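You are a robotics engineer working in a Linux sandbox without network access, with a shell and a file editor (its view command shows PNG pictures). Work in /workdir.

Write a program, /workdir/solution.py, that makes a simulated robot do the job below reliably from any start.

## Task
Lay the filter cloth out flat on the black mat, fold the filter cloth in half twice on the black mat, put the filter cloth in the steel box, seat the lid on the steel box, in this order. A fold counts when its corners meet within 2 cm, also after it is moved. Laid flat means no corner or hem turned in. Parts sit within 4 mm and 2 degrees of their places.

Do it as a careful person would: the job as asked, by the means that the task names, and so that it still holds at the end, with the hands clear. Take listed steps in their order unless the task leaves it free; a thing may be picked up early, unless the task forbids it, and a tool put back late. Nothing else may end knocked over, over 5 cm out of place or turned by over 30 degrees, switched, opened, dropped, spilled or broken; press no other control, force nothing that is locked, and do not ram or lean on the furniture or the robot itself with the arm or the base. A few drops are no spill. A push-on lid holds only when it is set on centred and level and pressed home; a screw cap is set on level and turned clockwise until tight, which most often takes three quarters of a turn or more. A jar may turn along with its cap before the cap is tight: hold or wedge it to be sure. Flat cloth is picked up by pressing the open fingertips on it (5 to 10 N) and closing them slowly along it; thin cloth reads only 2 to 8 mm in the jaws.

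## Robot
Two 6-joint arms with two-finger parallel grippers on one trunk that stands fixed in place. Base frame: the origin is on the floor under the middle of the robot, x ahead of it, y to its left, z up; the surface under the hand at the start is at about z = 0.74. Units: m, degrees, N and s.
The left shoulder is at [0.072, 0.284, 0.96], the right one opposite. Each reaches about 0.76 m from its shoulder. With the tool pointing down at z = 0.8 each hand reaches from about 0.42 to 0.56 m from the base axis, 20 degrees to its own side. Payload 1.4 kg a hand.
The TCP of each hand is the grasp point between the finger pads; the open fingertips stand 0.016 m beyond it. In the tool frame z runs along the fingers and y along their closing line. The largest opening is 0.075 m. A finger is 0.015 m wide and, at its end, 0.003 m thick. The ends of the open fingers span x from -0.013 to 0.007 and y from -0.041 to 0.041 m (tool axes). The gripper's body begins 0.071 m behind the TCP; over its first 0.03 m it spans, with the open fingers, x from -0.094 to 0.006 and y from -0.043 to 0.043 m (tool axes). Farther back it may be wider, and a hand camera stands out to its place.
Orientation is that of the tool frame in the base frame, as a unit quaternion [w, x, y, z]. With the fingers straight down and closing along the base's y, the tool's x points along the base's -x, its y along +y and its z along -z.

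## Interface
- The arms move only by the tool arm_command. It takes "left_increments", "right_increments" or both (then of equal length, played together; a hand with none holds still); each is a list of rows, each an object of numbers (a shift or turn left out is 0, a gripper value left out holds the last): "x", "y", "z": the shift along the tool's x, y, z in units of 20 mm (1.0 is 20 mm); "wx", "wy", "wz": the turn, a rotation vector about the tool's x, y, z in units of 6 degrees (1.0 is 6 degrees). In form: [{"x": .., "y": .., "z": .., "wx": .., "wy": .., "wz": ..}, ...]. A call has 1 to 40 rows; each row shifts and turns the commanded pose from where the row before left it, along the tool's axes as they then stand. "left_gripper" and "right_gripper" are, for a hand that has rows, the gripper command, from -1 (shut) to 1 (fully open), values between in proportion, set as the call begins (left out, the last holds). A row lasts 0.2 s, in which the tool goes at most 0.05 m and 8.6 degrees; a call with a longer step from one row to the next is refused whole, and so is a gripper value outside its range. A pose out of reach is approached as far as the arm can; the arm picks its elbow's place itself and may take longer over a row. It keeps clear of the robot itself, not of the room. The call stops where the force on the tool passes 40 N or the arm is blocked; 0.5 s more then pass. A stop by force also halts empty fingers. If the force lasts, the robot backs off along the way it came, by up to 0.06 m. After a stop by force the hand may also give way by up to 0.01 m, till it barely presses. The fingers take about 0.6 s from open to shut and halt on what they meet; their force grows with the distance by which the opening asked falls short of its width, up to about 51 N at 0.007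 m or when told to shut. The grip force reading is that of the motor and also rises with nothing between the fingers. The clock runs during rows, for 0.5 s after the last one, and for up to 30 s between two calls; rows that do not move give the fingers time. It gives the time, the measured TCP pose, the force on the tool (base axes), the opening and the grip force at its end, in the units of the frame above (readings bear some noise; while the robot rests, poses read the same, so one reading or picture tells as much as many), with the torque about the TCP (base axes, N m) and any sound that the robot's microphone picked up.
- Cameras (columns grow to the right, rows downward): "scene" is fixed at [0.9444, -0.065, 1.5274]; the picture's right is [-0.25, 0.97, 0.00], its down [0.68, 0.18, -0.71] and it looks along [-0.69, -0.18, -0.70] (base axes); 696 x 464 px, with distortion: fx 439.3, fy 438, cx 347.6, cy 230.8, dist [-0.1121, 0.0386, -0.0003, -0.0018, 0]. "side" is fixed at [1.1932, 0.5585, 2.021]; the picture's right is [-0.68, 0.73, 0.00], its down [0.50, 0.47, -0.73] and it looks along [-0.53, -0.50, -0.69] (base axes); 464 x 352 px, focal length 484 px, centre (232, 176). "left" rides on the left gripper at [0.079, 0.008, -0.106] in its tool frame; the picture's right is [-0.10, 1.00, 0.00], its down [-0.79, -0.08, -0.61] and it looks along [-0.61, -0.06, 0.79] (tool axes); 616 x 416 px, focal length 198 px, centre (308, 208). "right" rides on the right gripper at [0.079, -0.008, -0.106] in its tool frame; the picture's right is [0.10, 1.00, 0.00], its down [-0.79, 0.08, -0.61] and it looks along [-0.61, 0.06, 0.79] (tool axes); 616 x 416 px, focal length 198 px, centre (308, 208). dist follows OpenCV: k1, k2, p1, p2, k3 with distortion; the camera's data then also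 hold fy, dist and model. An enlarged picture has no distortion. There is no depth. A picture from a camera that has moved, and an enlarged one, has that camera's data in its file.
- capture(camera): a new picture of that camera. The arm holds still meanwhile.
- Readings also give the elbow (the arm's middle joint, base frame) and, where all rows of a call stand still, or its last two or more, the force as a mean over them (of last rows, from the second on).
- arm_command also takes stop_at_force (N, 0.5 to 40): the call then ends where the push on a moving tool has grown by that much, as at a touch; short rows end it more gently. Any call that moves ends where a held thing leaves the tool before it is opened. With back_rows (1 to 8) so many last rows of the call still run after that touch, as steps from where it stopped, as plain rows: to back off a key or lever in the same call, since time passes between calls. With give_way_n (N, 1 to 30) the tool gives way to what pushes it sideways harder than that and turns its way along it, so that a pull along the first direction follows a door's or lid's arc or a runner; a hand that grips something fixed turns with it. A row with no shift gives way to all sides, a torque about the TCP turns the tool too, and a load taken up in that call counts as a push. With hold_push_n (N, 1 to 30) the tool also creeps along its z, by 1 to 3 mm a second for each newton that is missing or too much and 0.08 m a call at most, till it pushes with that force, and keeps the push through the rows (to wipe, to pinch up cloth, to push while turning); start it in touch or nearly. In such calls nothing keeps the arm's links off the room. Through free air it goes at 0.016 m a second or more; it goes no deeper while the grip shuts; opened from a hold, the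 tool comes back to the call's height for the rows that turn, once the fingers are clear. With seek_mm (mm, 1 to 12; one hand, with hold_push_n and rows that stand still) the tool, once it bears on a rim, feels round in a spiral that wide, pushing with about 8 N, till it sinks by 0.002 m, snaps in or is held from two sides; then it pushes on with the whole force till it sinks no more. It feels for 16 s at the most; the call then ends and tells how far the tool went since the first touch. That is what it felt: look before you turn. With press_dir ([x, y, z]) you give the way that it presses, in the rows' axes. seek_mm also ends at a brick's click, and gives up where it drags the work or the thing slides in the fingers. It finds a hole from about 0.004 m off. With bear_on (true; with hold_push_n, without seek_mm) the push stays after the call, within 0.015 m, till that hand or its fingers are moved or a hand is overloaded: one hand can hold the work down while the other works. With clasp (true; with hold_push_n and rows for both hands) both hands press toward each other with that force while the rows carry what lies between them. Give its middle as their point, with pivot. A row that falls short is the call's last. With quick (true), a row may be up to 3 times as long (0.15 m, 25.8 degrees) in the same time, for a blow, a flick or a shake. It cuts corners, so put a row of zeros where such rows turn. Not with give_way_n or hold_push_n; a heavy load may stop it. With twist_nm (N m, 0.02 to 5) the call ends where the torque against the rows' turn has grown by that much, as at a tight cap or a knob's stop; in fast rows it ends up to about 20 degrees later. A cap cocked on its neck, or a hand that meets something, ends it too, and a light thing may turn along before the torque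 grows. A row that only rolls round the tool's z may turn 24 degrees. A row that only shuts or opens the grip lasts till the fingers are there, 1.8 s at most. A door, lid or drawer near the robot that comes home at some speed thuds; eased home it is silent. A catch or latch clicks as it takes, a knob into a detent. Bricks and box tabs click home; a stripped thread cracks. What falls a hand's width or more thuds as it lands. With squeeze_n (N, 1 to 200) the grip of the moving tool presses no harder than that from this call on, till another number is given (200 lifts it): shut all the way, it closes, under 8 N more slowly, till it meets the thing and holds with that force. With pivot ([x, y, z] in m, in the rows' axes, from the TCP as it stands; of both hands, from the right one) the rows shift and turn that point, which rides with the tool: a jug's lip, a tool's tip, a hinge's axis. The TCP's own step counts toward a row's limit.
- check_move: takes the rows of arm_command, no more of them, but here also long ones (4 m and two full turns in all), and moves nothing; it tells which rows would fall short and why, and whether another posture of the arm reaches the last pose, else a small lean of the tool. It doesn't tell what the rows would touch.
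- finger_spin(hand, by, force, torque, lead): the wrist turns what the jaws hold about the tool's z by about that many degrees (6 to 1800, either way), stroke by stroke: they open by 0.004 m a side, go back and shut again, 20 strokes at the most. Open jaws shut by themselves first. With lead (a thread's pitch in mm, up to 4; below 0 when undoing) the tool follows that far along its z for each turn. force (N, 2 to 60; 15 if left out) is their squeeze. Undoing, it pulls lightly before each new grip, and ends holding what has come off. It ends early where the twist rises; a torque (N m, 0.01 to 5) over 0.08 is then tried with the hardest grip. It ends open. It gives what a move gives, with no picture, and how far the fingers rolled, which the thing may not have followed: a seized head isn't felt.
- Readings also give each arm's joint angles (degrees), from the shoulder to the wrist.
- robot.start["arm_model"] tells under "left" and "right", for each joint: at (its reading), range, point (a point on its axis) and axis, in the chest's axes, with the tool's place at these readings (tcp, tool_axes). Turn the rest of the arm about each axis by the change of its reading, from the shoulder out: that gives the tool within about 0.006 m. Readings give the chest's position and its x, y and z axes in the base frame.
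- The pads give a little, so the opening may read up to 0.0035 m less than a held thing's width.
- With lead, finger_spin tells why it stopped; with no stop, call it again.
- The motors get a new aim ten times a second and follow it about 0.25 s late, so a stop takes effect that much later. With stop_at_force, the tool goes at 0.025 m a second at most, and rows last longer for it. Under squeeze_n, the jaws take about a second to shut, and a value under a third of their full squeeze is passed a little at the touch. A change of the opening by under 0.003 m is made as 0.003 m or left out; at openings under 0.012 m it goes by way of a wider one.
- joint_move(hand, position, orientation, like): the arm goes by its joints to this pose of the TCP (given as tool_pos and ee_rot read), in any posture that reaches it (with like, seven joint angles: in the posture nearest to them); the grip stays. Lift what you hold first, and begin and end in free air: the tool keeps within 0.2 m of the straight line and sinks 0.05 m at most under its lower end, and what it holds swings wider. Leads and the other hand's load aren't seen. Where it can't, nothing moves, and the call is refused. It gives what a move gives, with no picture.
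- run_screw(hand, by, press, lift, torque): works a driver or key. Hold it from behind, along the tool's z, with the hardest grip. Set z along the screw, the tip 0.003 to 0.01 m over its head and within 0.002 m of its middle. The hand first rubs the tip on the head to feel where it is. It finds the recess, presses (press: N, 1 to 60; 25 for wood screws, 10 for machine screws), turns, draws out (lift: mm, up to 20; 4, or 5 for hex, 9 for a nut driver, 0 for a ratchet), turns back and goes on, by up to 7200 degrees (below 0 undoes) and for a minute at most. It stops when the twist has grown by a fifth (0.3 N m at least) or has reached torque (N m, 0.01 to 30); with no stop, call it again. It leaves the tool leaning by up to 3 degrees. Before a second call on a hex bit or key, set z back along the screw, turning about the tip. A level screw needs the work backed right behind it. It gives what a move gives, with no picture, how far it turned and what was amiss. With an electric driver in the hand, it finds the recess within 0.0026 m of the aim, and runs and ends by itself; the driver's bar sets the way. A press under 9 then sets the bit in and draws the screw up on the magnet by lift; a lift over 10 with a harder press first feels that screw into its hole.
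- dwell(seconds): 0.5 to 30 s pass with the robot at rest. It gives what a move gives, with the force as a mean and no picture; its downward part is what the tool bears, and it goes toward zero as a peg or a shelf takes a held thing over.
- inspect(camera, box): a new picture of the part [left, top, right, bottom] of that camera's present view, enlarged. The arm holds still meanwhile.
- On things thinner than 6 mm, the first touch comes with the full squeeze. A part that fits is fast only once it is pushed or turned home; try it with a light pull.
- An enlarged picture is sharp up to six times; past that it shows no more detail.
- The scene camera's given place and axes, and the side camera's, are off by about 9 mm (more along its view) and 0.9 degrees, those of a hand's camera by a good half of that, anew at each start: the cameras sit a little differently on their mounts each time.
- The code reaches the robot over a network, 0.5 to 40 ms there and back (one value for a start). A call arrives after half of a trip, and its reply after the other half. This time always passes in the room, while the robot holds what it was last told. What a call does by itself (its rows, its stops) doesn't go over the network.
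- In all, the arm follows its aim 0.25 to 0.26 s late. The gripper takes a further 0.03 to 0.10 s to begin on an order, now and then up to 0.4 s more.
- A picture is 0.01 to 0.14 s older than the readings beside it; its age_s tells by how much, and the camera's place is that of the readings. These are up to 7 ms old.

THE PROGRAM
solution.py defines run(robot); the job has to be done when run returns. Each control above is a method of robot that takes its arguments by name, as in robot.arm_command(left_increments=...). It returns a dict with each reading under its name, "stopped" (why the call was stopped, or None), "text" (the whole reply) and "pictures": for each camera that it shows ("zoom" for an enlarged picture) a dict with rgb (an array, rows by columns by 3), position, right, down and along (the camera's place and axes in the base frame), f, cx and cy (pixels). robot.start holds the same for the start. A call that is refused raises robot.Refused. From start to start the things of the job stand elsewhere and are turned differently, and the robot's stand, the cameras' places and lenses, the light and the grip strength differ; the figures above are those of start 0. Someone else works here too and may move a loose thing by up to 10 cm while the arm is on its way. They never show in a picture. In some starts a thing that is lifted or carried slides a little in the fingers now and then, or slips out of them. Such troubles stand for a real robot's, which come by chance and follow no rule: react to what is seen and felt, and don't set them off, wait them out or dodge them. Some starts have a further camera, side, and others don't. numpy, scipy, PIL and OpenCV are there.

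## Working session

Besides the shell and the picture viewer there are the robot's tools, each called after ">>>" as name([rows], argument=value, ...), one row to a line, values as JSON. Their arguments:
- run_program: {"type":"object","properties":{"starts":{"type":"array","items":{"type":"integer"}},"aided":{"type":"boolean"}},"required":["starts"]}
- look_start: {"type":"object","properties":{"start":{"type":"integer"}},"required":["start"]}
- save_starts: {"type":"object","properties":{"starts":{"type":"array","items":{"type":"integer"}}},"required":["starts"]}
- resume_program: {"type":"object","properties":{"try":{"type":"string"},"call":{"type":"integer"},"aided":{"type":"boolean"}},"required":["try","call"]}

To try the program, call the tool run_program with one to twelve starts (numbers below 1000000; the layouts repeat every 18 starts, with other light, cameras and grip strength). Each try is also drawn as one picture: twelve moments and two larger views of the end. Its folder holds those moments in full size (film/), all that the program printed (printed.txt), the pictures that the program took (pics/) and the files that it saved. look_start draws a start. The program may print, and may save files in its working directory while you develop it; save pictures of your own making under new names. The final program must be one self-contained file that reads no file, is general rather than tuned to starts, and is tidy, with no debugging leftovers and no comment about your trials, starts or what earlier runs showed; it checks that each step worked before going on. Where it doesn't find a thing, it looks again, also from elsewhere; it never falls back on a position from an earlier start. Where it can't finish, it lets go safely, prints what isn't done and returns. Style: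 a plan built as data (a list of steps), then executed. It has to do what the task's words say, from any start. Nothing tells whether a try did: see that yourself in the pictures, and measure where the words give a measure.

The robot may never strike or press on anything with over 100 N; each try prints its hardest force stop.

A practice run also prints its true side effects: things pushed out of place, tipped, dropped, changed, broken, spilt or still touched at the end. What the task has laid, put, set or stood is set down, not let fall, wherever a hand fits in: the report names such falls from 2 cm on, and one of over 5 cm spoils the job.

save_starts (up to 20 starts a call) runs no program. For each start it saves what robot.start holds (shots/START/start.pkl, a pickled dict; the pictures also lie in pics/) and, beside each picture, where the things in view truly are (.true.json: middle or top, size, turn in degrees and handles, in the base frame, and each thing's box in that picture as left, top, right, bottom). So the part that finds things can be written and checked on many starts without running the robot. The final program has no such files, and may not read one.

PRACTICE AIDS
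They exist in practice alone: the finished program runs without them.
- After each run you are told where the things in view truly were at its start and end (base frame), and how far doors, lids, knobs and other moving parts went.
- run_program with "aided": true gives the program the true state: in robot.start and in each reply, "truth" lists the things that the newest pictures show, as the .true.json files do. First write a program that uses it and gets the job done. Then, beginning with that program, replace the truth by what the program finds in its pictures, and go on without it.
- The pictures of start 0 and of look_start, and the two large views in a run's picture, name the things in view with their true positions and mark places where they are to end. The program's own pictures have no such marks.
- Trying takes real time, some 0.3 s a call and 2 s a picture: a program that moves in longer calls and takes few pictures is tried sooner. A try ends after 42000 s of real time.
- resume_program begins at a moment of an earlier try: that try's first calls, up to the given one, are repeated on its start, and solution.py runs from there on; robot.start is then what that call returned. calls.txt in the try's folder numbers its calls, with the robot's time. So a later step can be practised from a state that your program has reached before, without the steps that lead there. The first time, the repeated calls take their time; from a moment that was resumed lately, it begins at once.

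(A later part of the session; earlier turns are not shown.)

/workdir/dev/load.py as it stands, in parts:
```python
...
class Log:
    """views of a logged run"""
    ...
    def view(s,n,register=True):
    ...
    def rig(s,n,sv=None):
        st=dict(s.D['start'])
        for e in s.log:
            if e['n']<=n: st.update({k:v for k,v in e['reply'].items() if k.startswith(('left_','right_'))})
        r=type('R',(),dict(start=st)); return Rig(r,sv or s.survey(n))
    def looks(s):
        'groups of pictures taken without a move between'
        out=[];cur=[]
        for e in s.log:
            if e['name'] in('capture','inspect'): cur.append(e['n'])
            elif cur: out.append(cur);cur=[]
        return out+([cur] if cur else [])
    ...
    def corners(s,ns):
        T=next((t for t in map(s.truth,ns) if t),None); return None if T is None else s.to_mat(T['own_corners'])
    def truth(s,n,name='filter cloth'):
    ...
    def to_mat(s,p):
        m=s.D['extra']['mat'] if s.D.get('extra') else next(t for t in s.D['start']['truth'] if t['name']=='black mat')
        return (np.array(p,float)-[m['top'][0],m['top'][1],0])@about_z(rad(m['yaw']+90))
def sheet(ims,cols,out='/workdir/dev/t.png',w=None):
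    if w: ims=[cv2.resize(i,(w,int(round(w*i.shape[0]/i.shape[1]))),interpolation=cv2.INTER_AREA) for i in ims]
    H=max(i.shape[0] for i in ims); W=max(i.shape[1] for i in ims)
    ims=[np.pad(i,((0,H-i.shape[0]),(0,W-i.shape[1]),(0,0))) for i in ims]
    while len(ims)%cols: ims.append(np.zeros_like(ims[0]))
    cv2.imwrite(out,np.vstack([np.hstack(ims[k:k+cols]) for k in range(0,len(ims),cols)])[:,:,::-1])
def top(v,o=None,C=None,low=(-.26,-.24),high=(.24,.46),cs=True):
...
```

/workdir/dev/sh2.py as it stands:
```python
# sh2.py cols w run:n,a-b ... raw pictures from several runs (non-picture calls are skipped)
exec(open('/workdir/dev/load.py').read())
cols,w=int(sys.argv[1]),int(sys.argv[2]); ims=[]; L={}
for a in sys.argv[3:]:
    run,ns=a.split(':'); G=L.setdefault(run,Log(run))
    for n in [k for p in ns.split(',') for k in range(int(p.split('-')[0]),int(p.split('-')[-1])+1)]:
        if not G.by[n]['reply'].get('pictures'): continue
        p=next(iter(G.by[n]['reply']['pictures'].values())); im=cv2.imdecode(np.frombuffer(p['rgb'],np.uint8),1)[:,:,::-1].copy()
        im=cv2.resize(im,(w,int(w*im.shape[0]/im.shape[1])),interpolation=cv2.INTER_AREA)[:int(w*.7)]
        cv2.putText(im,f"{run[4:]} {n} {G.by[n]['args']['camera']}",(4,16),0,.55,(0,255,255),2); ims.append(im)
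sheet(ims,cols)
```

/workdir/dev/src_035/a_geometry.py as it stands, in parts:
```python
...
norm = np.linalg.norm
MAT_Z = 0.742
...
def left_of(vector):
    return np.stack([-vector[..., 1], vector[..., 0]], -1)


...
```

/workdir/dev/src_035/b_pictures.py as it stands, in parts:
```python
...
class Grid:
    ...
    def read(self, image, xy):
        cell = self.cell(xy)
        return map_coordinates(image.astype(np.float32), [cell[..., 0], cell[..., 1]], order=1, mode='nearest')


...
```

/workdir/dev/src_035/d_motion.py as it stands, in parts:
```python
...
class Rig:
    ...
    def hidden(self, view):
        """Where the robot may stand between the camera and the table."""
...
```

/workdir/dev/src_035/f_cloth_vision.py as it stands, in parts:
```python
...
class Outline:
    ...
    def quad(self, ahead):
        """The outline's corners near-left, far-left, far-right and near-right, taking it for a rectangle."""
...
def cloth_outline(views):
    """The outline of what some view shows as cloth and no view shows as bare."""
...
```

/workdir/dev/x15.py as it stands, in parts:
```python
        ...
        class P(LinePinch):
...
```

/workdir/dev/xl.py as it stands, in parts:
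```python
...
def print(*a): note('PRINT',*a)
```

```bash
cd /workdir; cat > dev/an77.py <<'E'
import sys,re,numpy as np,glob
R=[]
for f in sorted(sum((glob.glob(f'/workdir/runs/{p}*/notes.txt') for p in sys.argv[1:]),[])):
    for l in open(f):
        m=re.search(r'TIP (\d+) 4 (\[.*?\]) (\[.*?\]) own (\d) in (\S+) z (\S+) blunt (\S+) (\[.*?\])',l)
        if m:
            w=eval(m[8]); R.append((float(m[5]),float(m[6]),float(m[7]),np.median(w) if w else 99,int(m[4])%2,eval(m[2])[0]<0,f.split('/')[3][4:]+':'+m[1]))
R.sort()
print(len(R))
for lo,hi in((-9,2),(2,5),(5,8)):
    S=[r for r in R if lo<=r[0]<hi]; print(lo,hi,len(S),'blunt pct',np.percentile([r[2] for r in S],[50,90,97,100]).round(1),'width pct',np.percentile([r[3] for r in S],[50,90,97,100]).round(1))
print(' | '.join(f"{r[0]:.0f} z{r[1]:.0f} b{r[2]:.0f} w{r[3]:.0f} {'SW'[r[4]]}{'fn'[r[5]]}" for r in R if r[0]>=5))
E
python3 dev/an77.py 035; python3 dev/sh2.py 4 300 035_start57:221-224 035_start66:214-217
```

```text
120
-9 2 70 blunt pct [1.9 4.8 6.6 7. ] width pct [ 1.   3.   3.5 10.5]
2 5 21 blunt pct [ 6.   9.4 11.  12.9] width pct [1.  4.  4.5 4.5]
5 8 5 blunt pct [12.8 14.3 14.3 14.3] width pct [2.  6.8 8.3 9. ]
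7 z7 b13 w4 Wn | 7 z12 b14 w2 Wn | 7 z11 b10 w2 Wf | 8 z6 b6 w1 Sf | 8 z12 b14 w9 Sn | 8 z9 b12 w2 Wf | 8 z9 b8 w4 Wf | 8 z9 b12 w2 Wf | 9 z8 b16 w2 Wn | 10 z19 b18 w5 Wf | 10 z1 b10 w11 Wf | 10 z1 b10 w12 Wf | 10 z3 b14 w5 Wn | 13 z8 b8 w9 Wn | 14 z7 b10 w9 Wn | 15 z10 b19 w13 Wn | 15 z9 b21 w12 Wn | 16 z1 b10 w6 Wf | 16 z10 b19 w9 Wn | 17 z11 b12 w9 Wn | 19 z10 b14 w10 Wn | 20 z9 b21 w13 Wn | 20 z10 b12 w3 Wn | 20 z11 b12 w2 Wn | 21 z14 b14 w6 Wn | 21 z13 b17 w12 Wn | 25 z13 b18 w12 Wn | 31 z14 b21 w14 Wn | 31 z15 b20 w16 Wn
```

View /workdir/dev/t.png

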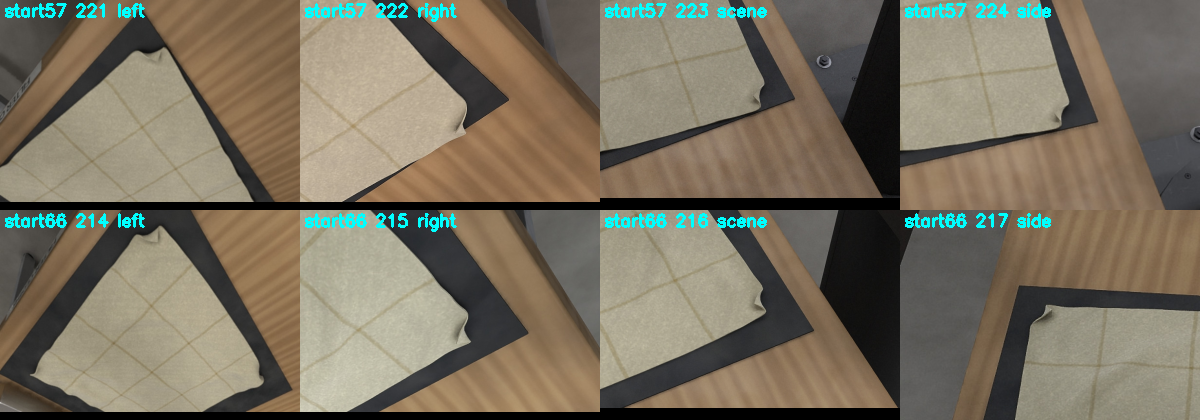

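```bash
cd /workdir; python3 dev/an60.py $(ls runs|grep ^034) 2>&1 | grep -v "snap befo\|LEFT" | cut -c1-130 | head -50; for r in 56 61 62 68 71; do sed -n '/half again 1/,/put the cloth in the box 1/p' runs/035_start$r/notes.txt | grep " held " | sed 's/.*held Scoop//' | cut -c1-110 | tr '\n' ';'; echo; done
```

```text
## 034_start37 flat z [2 1 1 1] nbS hem 1 dD -3  0 
  245 272s  F1  == area   top-bottom (ahead,out,z) near [1 7 0] far [ 2 14  4] z [ 2  2 14 10] 
  286 309s  F2  == area   out [  2   5   6 -13] lat [ 9 -3 -5  0] z [2 1 7 7] D 19 xy 19
  307 331s  BOX snap 0    out [-1 -3  3  1] lat [10  0 -7 -2] z [270 265 283 283] D 22 xy 17
  318 342s  BOX == area   out [ 2 -3  4 -3] lat [ 5 -3 -5  3] z [18 12 28 26] D 18 xy 11
## 034_start38 flat z [9 1 1 1] nbS hem 1 dD 7  0 
  244 294s  F1  == area   top-bottom (ahead,out,z) near [2 3 1] far [ 8 13  4] z [ 1  2 16 12] 
  288 331s  F2  == area   out [  43   46   48 -138] lat [ 10   6   8 -24] z [ 1  3  5 37] D 191 xy 189
  315 356s  BOX == area   out [  31   44   59 -134] lat [  8   4   4 -17] z [ 1  2 -1 28] D 196 xy 193
  342 383s  BOX == area   out [  23   40   62 -125] lat [  4   8  -2 -10] z [ 1  0 -1 30] D 189 xy 187
  363 406s  BOX snap 0    out [107 -36 -33 -38] lat [  7 -22 -21  36] z [  3 272 281   8] D 312 xy 148
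  374 418s  BOX == area   out [  19   49   70 -138] lat [ -1 -17 -18  36] z [3 3 3 3] D 214 xy 214
## 034_start40 flat z [ 1 10 16  1] nbS hem 1 dD -8  1.000 
  314 338s  F1  == area   top-bottom (ahead,out,z) near [ 31 218   8] far [ 4 39 17] z [ 1  9 19  2] 
## 034_start40 flat z [ 1 14  7 10] nbW hem 1 dD -3  0 
  479 526s  F1  == area   top-bottom (ahead,out,z) near [-2  0  5] far [-4  7  8] z [1 6 9 1] 
## 034_start41 flat z [19  1 10  1] nbW hem -1 dD 7  0 
  149 168s  F1  == area   top-bottom (ahead,out,z) near [-3  3  1] far [-10   4  10] z [ 1  2 11  1] 
  194 205s  F2  == area   out [  40   43   39 -123] lat [ 7  3 -1 -9] z [ 1  2 13  9] D 167 xy 167
  221 230s  BOX == area   out [  22   42   46 -109] lat [ 2  5 -6 -1] z [ 1  1 11  6] D 155 xy 155
  248 256s  BOX == area   out [  17   33   57 -107] lat [ 0  3 -5  2] z [ 1  1 10  5] D 164 xy 164
  269 279s  BOX snap 0    out [ -1  -9  39 -29] lat [105 -69 -97  61] z [  4   9 277  21] D 342 xy 206
  280 290s  BOX == area   out [-39 -46 164 -78] lat [100 -70 -90  60] z [ 4  7  3 11] D 285 xy 285
## 034_start45 flat z [11 11  1  3] nbW hem -1 dD 8  0 
  179 202s  F1  == area   top-bottom (ahead,out,z) near [-5  6  8] far [-6  8 -1] z [ 6 14  1  2] 
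  214 228s  F2  == area   out [ 111  114 -100 -125] lat [ 114  101 -109 -106] z [ 7 15  1  3] D 323 xy 323
  249 261s  F2  == area   out [ 111  115  -98 -128] lat [ 109   96 -100 -106] z [ 7 15  1  4] D 321 xy 321
  264 263s  F2  == area   out [ 111  115  -98 -128] lat [ 109   96 -100 -106] z [ 7 15  1  4] D 321 xy 321
  279 265s  F2  == area   out [ 111  115  -98 -128] lat [ 109   96 -100 -106] z [ 7 15  1  4] D 321 xy 321
  294 268s  F2  == area   out [ 111  115  -98 -128] lat [ 109   96 -100 -106] z [ 7 15  1  4] D 321 xy 321
  309 270s  F2  == area   out [ 111  115  -98 -128] lat [ 109   96 -100 -106] z [ 7 15  1  4] D 321 xy 321
  324 272s  F2  == area   out [ 111  115  -98 -128] lat [ 109   96 -100 -106] z [ 7 15  1  4] D 321 xy 321
  339 274s  F2  == area   out [ 111  115  -98 -128] lat [ 109   96 -100 -106] z [ 7 15  1  4] D 321 xy 321
  354 277s  F2  == area   out [ 111  115  -98 -128] lat [ 109   96 -100 -106] z [ 7 15  1  4] D 321 xy 321
  369 279s  F2  == area   out [ 111  115  -98 -128] lat [ 109   96 -100 -106] z [ 7 15  1  4] D 321 xy 321
  384 282s  F2  == area   out [ 111  115  -98 -128] lat [ 109   96 -100 -106] z [ 7 15  1  4] D 321 xy 321
  399 284s  F2  == area   out [ 111  115  -98 -128] lat [ 109   96 -100 -106] z [ 7 15  1  4] D 321 xy 321
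## 034_start48 flat z [1 1 6 6] nbW hem -1 dD 1  0 
  242 262s  F1  == area   top-bottom (ahead,out,z) near [ -8 -20   0] far [-20  -4   7] z [5 5 9 2] 
  283 295s  F2  == area   out [ 3 -3  1 -1] lat [ -4  16 -14   2] z [5 4 7 9] D 31 xy 31
  304 318s  BOX snap 0    out [ 1 -2  0  2] lat [ -7  18 -11   1] z [275 262 273 284] D 31 xy 29
  315 329s  BOX == area   out [ 5 -8  2  0] lat [-8 18 -7 -2] z [ 8  7  9 15] D 29 xy 29
## 034_start49 flat z [3 7 1 1] nbS hem -1 dD 12  -1.000 
  223 230s  F1  == area   top-bottom (ahead,out,z) near [ 8 -2  8] far [ 6 -3  1] z [1 9 4 3] 
  264 262s  F2  == area   out [  6   0   4 -10] lat [  4 -10   8  -3] z [ 1  8 14  9] D 19 xy 18
  288 290s  BOX snap 0    out [-1 -1  1  1] lat [ 4 -9 13 -8] z [274 277 283 289] D 23 xy 23
  299 300s  BOX == area   out [ 3 -5  5 -3] lat [ -1 -10  14  -2] z [3 9 8 8] D 26 xy 26
## 034_start50 flat z [12  5  7  1] nbW hem 1 dD 8  -1.000 
  434 396s  F1  == area   top-bottom (ahead,out,z) near [  9 311 -10] far [  8 281   6] z [12  2  7  1] 
## 034_start51 flat z [1 3 2 1] nbW hem 1 dD 1  0 
 l sw0 op40 st2.4 ld8 sl0.85 | w22 z17 pinch 30 tool [[11, 3, -7], [-3, 3, -14]]; r sw0 op40 st2.4 ld8 sl0.85 | w25 z18 pinch 32 tool [[-63, 81, 53], [-52, 85, 64]];
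 l sw0 op40 st2.4 ld8 sl0.85 | w25 z28 pinch 31 tool [[-66, -86, 55], [-55, -86, 69]]; r sw0 op40 st2.4 ld8 sl0.85 | w23 z12 pinch 30 tool [[7, -4, -1], [-6, -3, -14]];
 l sw0 op40 st2.4 ld8 sl0.85 | w22 z12 pinch 31 tool [[-67, -74, 36], [-60, -87, 45]]; r sw0 op40 st2.4 ld8 sl0.85 | w22 z14 pinch 30 tool [[-6, -2, -12], [11, -3, -14]];
 l sw0 op40 st2.4 ld8 sl0.85 | w24 z15 pinch 31 tool [[-7, 4, -7], [9, 3, -9]]; r sw0 op40 st2.4 ld8 sl0.85 | w24 z10 pinch 33 tool [[-68, 80, 42], [-61, 93, 48]];
 l sw0 op40 st2.4 ld8 sl0.85 | w25 z12 pinch 29 tool [[-79, -78, 38], [-72, -81, 54]]; r sw0 op40 st2.4 ld8 sl0.85 | w22 z20 pinch 29 tool [[6, -3, -18], [21, -6, -9]];
```

```bash
cd /workdir; cat dev/an70.py | cut -c1-220; cat dev/an71.py | cut -c1-220; grep -n "REC" dev/xs.py dev/xc.py dev/xl.py | cut -c1-330
```

```text
# multi-layer hem-corner scoops: geometry against outcome
exec(open('/workdir/dev/load.py').read())
import os
R=[]
for f in sorted(glob.glob('runs/*/log.pkl')):
    run=f.split('/')[1]
    if run<'020': continue
    try: D=pickle.load(open(f,'rb'))
    except Exception: continue
    X=D.get('extra'); X=X if isinstance(X,list) else (X or {}).get('more')
    if not isinstance(X,list): continue
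    for r in X:
        if not isinstance(r,dict) or r.get('layers',1)<2 or 'held' not in r or 'C' not in r.get('down',{}) or 'C' not in r['held']: continue
        r=dict(r); r['run']=run; R.append(r)
pickle.dump(R,open('dev/multi.pkl','wb')); print(len(R))
exec(open('/workdir/dev/load.py').read())
R=pickle.load(open('dev/multi.pkl','rb')); want=int(sys.argv[1]); rows=[]
for r in R:
    if r['layers']!=want: continue
    C=r['down']['C']; t,A=r['down']['pose']; k=np.argsort(norm(C-t,axis=1))[:want]
    if norm(C[k,:2]-t[:2],axis=1).max()>.05: continue
    h,B=r['held']['pose']; L=(r['held']['C'][k]-h)@B; sgn=np.sign(-r['inward']@B[:2,1]); o=np.argsort(-L[:,1]*sgn-L[:,2]*.01)
    zs=C[k,2]; o=np.argsort(zs); k=k[o]; L=L[o]
    f=direction(r['facing']); d=C[k,:2]-t[:2]
    ok=(r['held']['C'][k][:,2]>h[2]-.006)&(np.abs(L[:,1])<.008)
    rows.append((np.degrees(r['tilt'])>20,not ok.all(),f"{r['run']:12} {r['kind'][:8]:8} {r['hand'][0]} tilt{np.degrees(r['tilt']):3.0f} sw{np.degrees(r['swing']):3.0f} op{r['opening']*1e3:.0f} st{r['step']*1e3:.1f} ld{r
for r in sorted(rows): print(r[2])
dev/xs.py:1:REC=[]; RNG=[np.random.default_rng(0)]
dev/xs.py:12:            s.rec=dict(kind=getattr(s,'name',type(s).__name__),hand=s.hand.name,**{k:getattr(s,k) for k in 'xy bisector inward layers opening step lead slide press narrowest tilt facing swing middle pinch'.split()}); REC.append(s.rec); spy.extra=REC
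```

```bash
cd /workdir; cat > dev/an78.py <<'E'
exec(open('/workdir/dev/load.py').read())
R=pickle.load(open('dev/multi.pkl','rb')); want=int(sys.argv[1])
for r in R:
    if r['layers']!=want or r['run']<sys.argv[2] or r['kind'] not in('Scoop',): continue
    C=r['down']['C']; t,A=r['down']['pose']; k=np.argsort(norm(C-t,axis=1))[:want]
    if norm(C[k,:2]-t[:2],axis=1).max()>.05: continue
    k=k[np.argsort(C[k,2])]; i=r['inward']; f=lambda P:((P[...,:2]-t[:2])@i*1e3+r['opening']*500).round().astype(int)
    S=r['shut']['C'][k]; H=r['held']['C'][k]; z=lambda P:((P[...,2]-MAT_Z)*1e3).round().astype(int); ts=r['shut']['pose'][0]
    lean=lambda A:np.degrees(np.arcsin(A[2,1]*np.sign(A[:2,1]@i)))
    print(r['run'][1:3]+r['run'][9:],r['hand'][0],f"t{np.degrees(r['tilt']):.0f} st{r['step']*1e3:.1f} z{(t[2]-MAT_Z)*1e3:.1f} F{r['down']['F'][2]:.0f} ln{lean(A):.0f}",''.join('SW'[j%2] for j in k),'in',f(C[k]),'z',z(C[k]),'lat',((C[k,:2]-t[:2])@left_of(i)*1e3).round().astype(int),f"| tip {f(ts)} z{z(ts)} ln{lean(r['shut']['pose'][1]):.0f} w{r['shut']['w']*1e4:.0f}",f(S),z(S),'| z',z(H))
E
python3 dev/an70.py; python3 dev/an78.py 4 033 | tr -s ' '
```

```text
145
3319 r t0 st4.0 z0.0 F10 ln5 WSSW in [20 18 29 28] z [ 1 3 8 14] lat [-9 5 2 -5] | tip 51 z2 ln18 w41 [50 47 47 44] [ 2 13 22 22] | z [10 20 29 30]
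3325 r t0 st5.5 z-0.6 F9 ln5 WSSW in [24 19 36 26] z [ 3 6 7 13] lat [11 9 13 -1] | tip 57 z3 ln23 w36 [50 52 52 52] [13 14 17 12] | z [24 25 28 22]
3325 r t0 st5.5 z0.1 F12 ln6 WSWS in [21 10 17 16] z [ 1 1 3 11] lat [ 7 0 -10 5] | tip 51 z4 ln23 w37 [26 49 47 41] [ 6 5 8 30] | z [ 8 15 18 40]
3325 r t0 st7.0 z0.5 F12 ln6 WSWS in [30 17 18 8] z [ 1 1 1 12] lat [ 3 0 -8 4] | tip 56 z3 ln29 w32 [42 31 52 47] [ 1 2 5 19] | z [ 2 1 17 31]
3325 r t0 st4.0 z-0.5 F7 ln4 WWSS in [46 19 30 9] z [ 0 1 1 13] lat [ 4 -5 -6 9] | tip 56 z5 ln18 w37 [46 54 35 51] [ 1 7 1 21] | z [ 2 17 1 31]
3325 r t0 st7.0 z-0.1 F12 ln6 WSWS in [21 34 52 5] z [1 1 1 6] lat [ -5 -12 2 1] | tip 44 z0 ln27 w41 [41 44 52 36] [ 1 1 1 13] | z [17 1 1 30]
3327 r t0 st7.0 z-1.9 F9 ln7 WSWS in [34 12 25 32] z [ 0 5 10 10] lat [ 6 5 -8 3] | tip 11 z-3 ln21 w63 [34 6 12 3] [0 0 0 7] | z [ 1 1 2 21]
3328 r t0 st7.0 z0.3 F8 ln8 WWSS in [15 34 18 36] z [ 1 12 13 17] lat [ 4 -2 0 2] | tip 60 z8 ln32 w42 [56 55 45 50] [11 17 29 26] | z [20 27 39 36]
3330 r t0 st7.0 z0.7 F12 ln7 SWSW in [17 18 12 25] z [1 3 5 7] lat [ 6 -5 1 -12] | tip 29 z-1 ln25 w16 [29 30 26 26] [0 0 4 2] | z [ 1 1 17 19]
3330 r t0 st4.0 z-1.1 F12 ln4 WSSW in [34 13 37 24] z [ 1 1 1 10] lat [ -1 0 10 -17] | tip 52 z2 ln17 w29 [42 50 37 44] [ 2 5 1 24] | z [ 3 16 1 35]
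3330 r t0 st5.5 z-0.1 F11 ln6 SWSW in [64 62 22 25] z [ 1 1 3 12] lat [14 3 11 -8] | tip 11 z-3 ln15 w0 [64 62 19 22] [1 1 1 8] | z [1 1 1 8]
3330 r t0 st7.7 z1.3 F13 ln8 SWSW in [20 62 64 23] z [1 1 1 8] lat [ 7 -1 10 -12] | tip 5 z0 ln20 w80 [20 62 64 23] [1 1 1 8] | z [1 1 1 8]
3331 r t0 st5.5 z-1.1 F8 ln6 SWWS in [16 18 25 25] z [ 3 5 12 13] lat [ 8 -6 3 5] | tip 50 z1 ln25 w43 [46 44 44 39] [ 7 10 11 25] | z [17 20 22 35]
3333 r t0 st7.0 z0.5 F6 ln7 WSSW in [29 15 28 21] z [ 1 5 10 10] lat [-14 3 -6 -15] | tip 54 z2 ln29 w41 [50 44 43 46] [ 2 17 22 7] | z [11 26 30 15]
3335 r t0 st5.5 z-0.1 F8 ln5 WSWS in [22 23 26 34] z [1 3 8 9] lat [ 2 -6 7 2] | tip 57 z2 ln23 w41 [55 55 50 50] [ 3 6 15 20] | z [13 16 26 31]
3437 r t0 st5.0 z0.7 F6 ln6 WSWS in [14 18 31 13] z [1 2 6 7] lat [ 2 -10 0 4] | tip 52 z2 ln22 w38 [49 47 44 43] [ 4 9 21 21] | z [10 15 27 27]
3448 r t0 st5.0 z-0.9 F8 ln5 SWWS in [27 21 23 23] z [ 3 5 7 11] lat [ 19 -2 -10 0] | tip 55 z4 ln22 w30 [47 50 50 48] [12 13 11 21] | z [19 25 23 33]
3449 r t0 st5.0 z0.0 F7 ln4 SWWS in [ 8 14 25 10] z [ 1 8 9 14] lat [ 0 -15 -9 3] | tip 54 z5 ln22 w40 [49 48 47 47] [14 16 21 22] | z [25 28 33 33]
3453 r t6 st5.0 z1.9 F6 ln6 SWSW in [13 15 7 21] z [ 1 4 4 10] lat [-12 -2 -5 2] | tip 50 z3 ln22 w36 [46 46 46 39] [ 8 9 10 28] | z [13 14 15 33]
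3555 r t0 st5.0 z-0.3 F6 ln5 SSWW in [15 13 23 36] z [ 1 4 4 16] lat [ 8 -6 -16 2] | tip 51 z5 ln22 w37 [49 47 48 43] [ 9 11 8 28] | z [24 26 24 44]
3556 r t0 st5.0 z-1.0 F6 ln6 SWSW in [20 21 11 24] z [1 4 5 8] lat [ 0 10 2 8] | tip 50 z2 ln22 w32 [28 46 48 41] [ 2 13 9 29] | z [ 3 20 17 36]
3557 r t0 st5.0 z-0.4 F11 ln6 SWSW in [23 26 14 35] z [ 2 4 7 12] lat [-3 8 -4 4] | tip 48 z3 ln22 w29 [34 46 45 42] [ 1 5 9 18] | z [ 2 11 14 24]
3561 r t0 st5.0 z-1.7 F8 ln5 WSSW in [21 20 17 38] z [ 1 1 9 12] lat [-2 3 13 8] | tip 56 z3 ln22 w40 [52 51 46 50] [ 6 10 25 18] | z [16 21 35 28]
3562 r t0 st5.0 z-0.6 F10 ln5 WSSW in [25 9 23 22] z [ 1 1 3 10] lat [-10 1 8 -13] | tip 56 z4 ln22 w33 [54 51 50 44] [ 4 12 13 32] | z [13 21 22 41]
3566 r t0 st5.0 z0.8 F9 ln6 SSWW in [19 14 31 41] z [ 6 10 11 16] lat [ -8 -12 9 2] | tip 51 z4 ln22 w36 [46 38 46 46] [ 9 27 12 16] | z [18 35 20 24]
3568 r t0 st5.0 z0.1 F11 ln6 SWSW in [14 16 6 20] z [ 1 2 4 12] lat [-5 8 1 15] | tip 51 z2 ln22 w41 [47 48 46 38] [ 7 3 6 30] | z [14 10 13 37]
3571 r t0 st5.0 z-1.1 F11 ln4 WSSW in [19 19 9 26] z [ 1 2 3 15] lat [-1 11 3 -4] | tip 51 z4 ln22 w31 [47 26 46 41] [10 3 10 26] | z [19 4 19 35]
```

```bash
cd /workdir; cat > dev/an79.py <<'E'
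# F2 placement: r (toward robot), h (hem out) of the pairs, relative to the goal
import sys,re,numpy as np
for run in sys.argv[1:]:
    tag=''; order=None; F=None; goal=None
    for l in open(f'/workdir/runs/{run}/notes.txt'):
        if '####' in l: tag=l.split('#### ')[1].strip(); continue
        m=re.search(r' limp .* hem (-?1)',l)
        if m:
            side=int(m[1]); near=F[:,0]<F[:,0].mean(); bottom=(F[:,1]-F[:,1].mean())*side<0
            order=[int(np.flatnonzero((near==a)&(bottom==b))[0]) for a,b in((1,1),(1,0),(0,0),(0,1))]
        m=re.search(r'fold plan \S+ (\[.*?\]) (\[.*?\])',l)
        if m: goals=np.array([eval(m[1]),eval(m[2])],float); goal=goals[0 if side>0 else 1]; g2=goals[1 if side>0 else 0]; f=lambda P:((np.array(P)[...,:2]-goal)*[-1,side]).round().astype(int).tolist(); print(run[4:],'hem',side,'near0',f(F[order[:2]]),'far0',f(F[order[2:]]),'other goal',f(g2),end=' ')
        m=re.search(r'(== area|snap \w+).*?(\[\[.*?\]\])',l)
        if not m: continue
        kind,C=m[1],np.array(eval(m[2]),float)
        if tag.startswith('fold the cloth in half again') and goal is not None:
            if kind=='snap end':
                T=[eval(x) for x in re.findall(r'\[[^\[\]]*\]',l.split('tips')[1])[:2]]; T=T if side>0 else T[::-1]
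                print('\n   end near',f(C[order[:2]]),'far',f(C[order[2:]]),'z',C[order[2:],2],'tips',f(T),T[0][2],end=' ')
            else: print('-> near',f(C[order[:2]]),'far',f(C[order[2:]])); goal=None
        if kind[0]=='=': F=C
E
python3 dev/an79.py 035_start{55,56,57,61,62,66,68,71} 034_start{37,49,53} | tr -d ' ' | sed 's/\([a-z]\)\[/\1 [/g; s/\]\([a-z-]\)/] \1/g'
```

```text
start55hem-1near0[[0,8],[-12,8]] far0[[-322,26],[-320,27]] othergoal [-7,-139]
endnear [[0,8],[-15,9]] far [[-12,-20],[-30,-31]] z [39.29.] tips [[-11,-46],[-24,-113]]20->near [[0,8],[-14,10]] far [[5,-4],[-14,-13]]
start56hem1near0[[-1,-3],[-8,-3]] far0[[-330,7],[-325,7]] othergoal [-4,-145]
endnear [[-2,-3],[-11,0]] far [[-7,-9],[-18,-10]] z [27.19.] tips [[-11,-24],[-20,-122]]14->near [[-1,-3],[-9,4]] far [[4,5],[-10,2]]
start57hem1near0[[-2,-2],[-25,-7]] far0[[-332,1],[-329,7]] othergoal [-2,-145]
endnear [[-3,-2],[-24,-4]] far [[-8,-18],[-24,-12]] z [22.15.] tips [[-16,-23],[-11,-120]]14->near [[-3,-2],[-18,0]] far [[4,2],[-17,-7]]
start61hem-1near0[[-2,9],[-6,6]] far0[[-325,5],[-328,9]] othergoal [2,-141]
endnear [[-2,9],[-7,8]] far [[-7,-11],[-18,-19]] z [27.15.] tips [[-13,-24],[-18,-123]]14->near [[-1,9],[-7,10]] far [[8,2],[-10,-8]]
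start62hem-1near0[[0,-3],[-11,3]] far0[[-332,1],[-326,4]] othergoal [-4,-138]
endnear [[0,-3],[-16,7]] far [[-4,-12],[-18,-6]] z [27.22.] tips [[-13,-23],[-19,-112]]13->near [[0,-3],[-16,7]] far [[3,12],[-16,11]]
start66hem1near0[[-2,1],[-26,-1]] far0[[-331,8],[-326,13]] othergoal [-7,-141]
endnear [[-2,1],[-28,-1]] far [[-4,-21],[-24,-12]] z [21.14.] tips [[-12,-24],[-20,-118]]13->near [[-2,1],[-22,5]] far [[5,2],[-24,-6]]
start68hem1near0[[2,-3],[-6,1]] far0[[-327,-4],[-321,3]] othergoal [0,-138]
endnear [[2,-3],[-10,3]] far [[-5,-18],[-17,-12]] z [24.20.] tips [[-11,-25],[-16,-114]]17->near [[2,-3],[-9,4]] far [[3,6],[-17,6]]
start71hem-1near0[[1,-3],[-8,5]] far0[[-331,5],[-326,6]] othergoal [-6,-143]
endnear [[1,-2],[-10,6]] far [[-9,-1],[-25,-8]] z [25.21.] tips [[-8,-22],[-23,-122]]13->near [[1,-3],[-9,6]] far [[2,9],[-15,1]]
start37hem1near0[[4,-2],[3,5]] far0[[-318,-8],[-316,-22]] othergoal [1,-135]
endnear [[4,-2],[-3,8]] far [[-13,-2],[-16,-15]] z [35.25.] tips [[-19,-25],[-17,-118]]16->near [[4,-2],[-2,9]] far [[-3,11],[-12,-6]]
start49hem-1near0[[1,2],[-7,0]] far0[[-328,4],[-322,7]] othergoal [-4,-148]
endnear [[1,2],[-14,8]] far [[-25,-24],[-29,-14]] z [15.19.] tips [[-21,-26],[-23,-124]]16->near [[1,2],[-13,8]] far [[2,-2],[-15,-4]]
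start53hem1near0[[1,-3],[-3,-2]] far0[[-325,0],[-325,3]] othergoal [-3,-146]
endnear [[1,-3],[-8,1]] far [[-9,-16],[-18,-15]] z [28.21.] tips [[-19,-20],[-26,-123]]16->near [[1,-3],[-7,3]] far [[1,6],[-14,1]]
```

```bash
cd /workdir; grep -n "def \|^class " dev/load.py | cut -c1-170; sed -n '/def top/,/^def /p' dev/load.py | cut -c1-200; sed -n '/def looks/,/def corners/p' dev/load.py | cut -c1-200
```

```text
4:class Log:
6:    def __init__(s,name):
8:    def survey(s,n):
10:    def pics(s): return [(e['n'],e['name'],e['args']['camera']) for e in s.log if e['name'] in('capture','inspect')]
11:    def view(s,n,register=True):
21:    def rig(s,n,sv=None):
26:    def looks(s):
33:    def rounds(s):
35:    def corners(s,ns):
37:    def truth(s,n,name='filter cloth'):
39:    def to_mat(s,p):
42:def sheet(ims,cols,out='/workdir/dev/t.png',w=None):
48:def top(v,o=None,C=None,low=(-.26,-.24),high=(.24,.46),cs=True):
def top(v,o=None,C=None,low=(-.26,-.24),high=(.24,.46),cs=True):
    g=TABLE_GRID; im=np.ascontiguousarray(g.draw(v,v.rgb,MAT_Z+.001).astype(np.uint8))
    P=lambda p:tuple(int(round(k)) for k in g.cell(p)[::-1])
    if o is not None and len(o.points):
        cv2.polylines(im,[np.int32(np.round(g.cell(o.points)[:,::-1]))],True,(0,255,0),1)
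        for c in (o.corners if cs else []):
            cv2.line(im,P(c.xy),P(c.xy+.02*c.inward),(0,255,255),1); cv2.putText(im,f'{c.doubt:.0f}',P(c.xy-.015*c.inward),0,.45,(255,255,0) if c.doubt<4 else (0,200,255))
    if C is not None:
        for i,p in enumerate(C): cv2.circle(im,P(p),4,(255,0,0),1)
    a,b=g.cell(low).astype(int),g.cell(high).astype(int)
    return np.ascontiguousarray(im[a[0]:b[0],a[1]:b[1]])
    def looks(s):
        'groups of pictures taken without a move between'
        out=[];cur=[]
        for e in s.log:
            if e['name'] in('capture','inspect'): cur.append(e['n'])
            elif cur: out.append(cur);cur=[]
        return out+([cur] if cur else [])
    def rounds(s):
        return [ns for ns in s.looks() if s.by[ns[0]]['name']=='inspect' and s.by[ns[-1]]['name']=='capture' and len(ns)>=3]
    def corners(s,ns):
```

```bash
cd /workdir; cat > dev/an80.py <<'E'
# rectified views round the loose near corner before F2:  run:lastcall ...
exec(open('/workdir/dev/load.py').read())
ims=[]
for a in sys.argv[1:]:
    run,n=a.split(':'); G=Log(run); ns=[g for g in G.looks() if int(n) in g][0]; ns=[k for k in ns if k<=int(n)][-6:]
    V=[G.view(k) for k in ns[:2]+ns[-2:]]; rig=G.rig(ns[-1])
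    for v in V: v.hidden=rig.hidden(v)
    o=cloth_outline(V); C=G.corners(ns); q=o.quad(np.array([1.,0])); c=min((q[0],q[3]),key=lambda c:norm(C[:,:2]-c.xy,axis=1).min())
    print(a,'corner',(c.xy*1e3).round(),'blunt',round(c.blunt*1e3),(C[np.argsort(norm(C[:,:2]-c.xy,axis=1))[:2]]*1e3).round().tolist())
    for v in V: ims.append(cv2.resize(top(v,o,C[:,:2],c.xy-[.03,.05],c.xy+[.09,.05],False),None,fx=2.6,fy=2.6,interpolation=cv2.INTER_CUBIC)[:310,:258])
sheet(ims,4)
E
python3 dev/an80.py 035_start55:288 035_start61:351
```

```text
035_start55:288 corner [-143.   32.] blunt 0 [[-145.0, 26.0, 745.0], [-133.0, 26.0, 752.0]]
035_start61:351 corner [-134.  -46.] blunt 0 [[-130.0, -50.0, 748.0], [-134.0, -53.0, 743.0]]
```

View /workdir/dev/t.png

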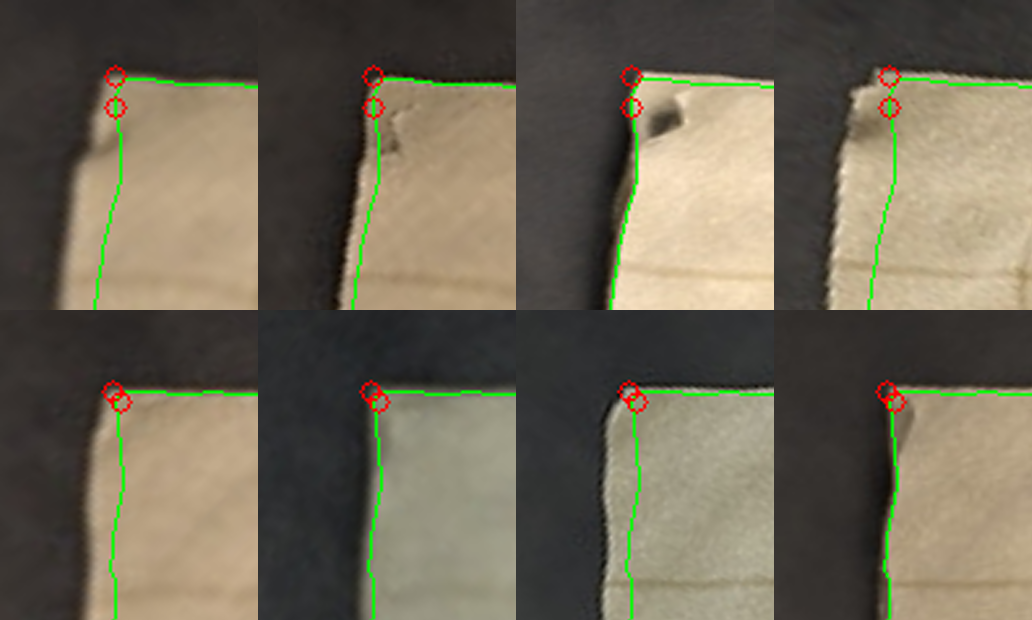

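```bash
cd /workdir; cat > dev/an81.py <<'E'
# near corners over time within a step:  run a b
exec(open('/workdir/dev/load.py').read())
for a in sys.argv[1:]:
    run,a,b=a.split(':'); G=Log(run); C0=None; out=[]
    for n in range(int(a),int(b)+1):
        T=next((t for t in G.by[n]['reply'].get('truth') or [] if t['name']=='filter cloth'),None)
        if T and G.by[n]['name'] in('capture','inspect'):
            C=G.to_mat(np.array(T['own_corners']))
            if C0 is None: C0=C; k=np.argsort(C[:,0])[:2]; k=k[np.argsort(C[k,0])]; f=C[:,0].argmax()
            s=str(((C-C0)[k,:2]*[-1,1]*1e3).round().astype(int).tolist()).replace(' ','')+f'z{(C[f,2]-MAT_Z)*1e3:.0f}'
            if not out or out[-1].split(':')[1]!=s: out.append(f'{n}:{s}')
    print(run[4:],*out)
E
python3 dev/an81.py 035_start62:262:297 035_start68:304:337 035_start56:213:245 035_start71:295:328 034_start49:223:264; sed -n '/def fresh_truth/,/^def /p' dev/x[lc].py | head -8 | cut -c1-200
```

```text
start62 262:[[0,0],[0,0]]z4 271:[[0,0],[0,0]]z5 275:[[0,0],[-6,-3]]z20 278:[[0,0],[-6,-3]]z27 281:[[0,0],[-6,-3]]z88 285:[[0,0],[-5,-4]]z27 292:[[0,0],[-5,-4]]z1
start68 304:[[0,0],[0,0]]z15 311:[[0,0],[0,0]]z12 315:[[0,0],[-5,2]]z16 318:[[0,-1],[-5,2]]z24 321:[[0,-1],[-5,2]]z85 325:[[0,0],[-4,2]]z24 332:[[0,0],[-3,3]]z5
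start56 213:[[0,0],[0,0]]z3 224:[[0,0],[-3,3]]z21 227:[[0,0],[-4,3]]z29 230:[[0,0],[-3,3]]z84 233:[[-1,0],[-3,3]]z27 240:[[0,0],[-1,7]]z3
start71 295:[[0,0],[0,0]]z10 306:[[0,0],[-4,-1]]z18 309:[[0,0],[-4,-1]]z29 312:[[0,0],[-4,-1]]z78 316:[[0,-1],[-2,-1]]z25 323:[[0,0],[-1,-1]]z2
start49 223:[[0,0],[0,0]]z4 238:[[0,0],[0,0]]z2 242:[[0,0],[-5,-5]]z2 245:[[0,0],[-5,-5]]z8 248:[[0,0],[-5,-5]]z66 252:[[0,0],[-7,-8]]z15 259:[[0,0],[-6,-8]]z14
def fresh_truth(name):
    spy=SPY[0]
    for cam in (None,'scene','left','right'):
        if cam: spy.capture(camera=cam)
        for e in spy.log[::-1]:
            if e['name'] not in('capture','inspect'): break
            t=next((t for t in e['reply'].get('truth') or [] if t['name']==name),None)
            if t: return t
```

```bash
cd /workdir; sed -n '/spread the cloth out 4/,/spread the cloth out 6/p' runs/035_start59/notes.txt | grep -v "miss\|quad\|line\|TIP\|limpness" | cut -c1-190 | head -24; echo; sed -n '/lay its corners flat 1/,/spread the cloth out 4/p' runs/035_start59/notes.txt | grep "==\|quad\|held\|TIP" | tail -5| cut -c1-190
```

```text
[144 163s] #### spread the cloth out 4
[144 163s] hem cost 3.540
[155 183s] press l [110. 215.] in -127 face -37 tilt 18 z11 off 4,-2 F0 step 1.3 | press r [ 130. -104.] in 136 face 46 tilt 30 z0 off 3,6 F9 step 1.3 |
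[159 187s]   swept w7 lag -13 z3.9 w18 lag 3 z1.4
[161 188s]    held Scoop l sw0 op34 st1.3 ld0 sl0.85 | w7 z24 pinch 41 tool [[13, 47, 15]]
[162 188s]    held Scoop r sw0 op34 st1.3 ld0 sl0.85 | w18 z16 pinch 25 tool [[1, 1, -13]]
[173 208s] press l [100. 214.] in -127 face -37 tilt 16 z12 off 1,4 F0 step 1.8 |
[176 211s]   swept w0 lag -16 z11.6
[178 212s]    held Scoop l sw0 op34 st1.8 ld0 sl0.85 | w0 z30 pinch 44 tool [[1, 60, 22]]
[189 232s] press l [ 99. 214.] in -127 face -37 tilt 14 z11 off 7,4 F1 step 0.9 |
[192 235s]   swept w0 lag -11 z12.0
[194 237s]    held Scoop l sw0 op34 st0.9 ld0 sl0.85 | w0 z23 pinch 39 tool [[2, 51, 19]]
[206 248s] == area 0.1029 open 0.990 top 0.752 [[99, 213, -1], [-210, 187, 8], [-192, -133, 1], [127, -104, 7]] D [310, 318, 320, 321, 445, 452]
[206 248s] #### spread the cloth out 5
[206 248s] hem cost 5.658
[215 265s] press l [-213.  190.] in -41 face 49 tilt 0 z5 off 3,-3 F2 step 1.3 | press r [-193. -134.] in 49 face 139 tilt 0 z-4 off -7,3 F12 step 1.3 |
[219 268s]   swept w0 lag -5 z8.6 w0 lag 3 z-3.2
[221 270s]    held Scoop l sw0 op34 st1.3 ld0 sl0.85 | w0 z22 pinch 33 tool [[-11, 21, 5]]
[222 270s]    held Scoop r sw0 op34 st1.3 ld0 sl0.85 | w0 z15 pinch 25 tool [[6, 18, 12]]
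[234 286s] press l [-211.  189.] in -41 face 49 tilt 0 z6 off 3,-1 F2 step 1.8 | press r [-188. -127.] in 49 face 139 tilt 0 z-4 off -5,3 F9 step 1.8 |
[238 290s]   swept w9 lag 7 z2.7 w16 lag -0 z-3.2
[240 291s]    held Scoop l sw0 op34 st1.8 ld0 sl0.85 | w9 z30 pinch 21 tool [[-4, 2, -7]]
[241 291s]    held Scoop r sw0 op34 st1.8 ld0 sl0.85 | w16 z15 pinch 28 tool [[1, 3, -12]]
[252 308s] press l [-210.  191.] in -41 face 49 tilt 0 z5 off -12,-7 F3 step 0.9 |

[133 152s]    held TipScoop l sw0 op34 st1.3 ld0 sl0.85 | w18 z14 pinch 21 tool [[3, 0, -17]]
[144 163s] == area 0.1034 open 0.990 top 0.750 [[110, 214, -1], [-210, 187, 8], [-194, -132, 1], [128, -105, 4]] D [319, 320, 321, 323, 447, 461]
[144 163s] quad sides [328, 323, 316, 323] bulge [8, 8, 3, 4] blunt [9, 12, 3, 2] angle [88, 81, 99, 87]
[144 163s] quad sides [328, 323, 316, 323] bulge [8, 8, 3, 4] blunt [9, 12, 3, 2] angle [88, 81, 99, 87]
[144 163s] quad sides [328, 323, 316, 323] bulge [8, 8, 3, 4] blunt [9, 12, 3, 2] angle [88, 81, 99, 87]
```

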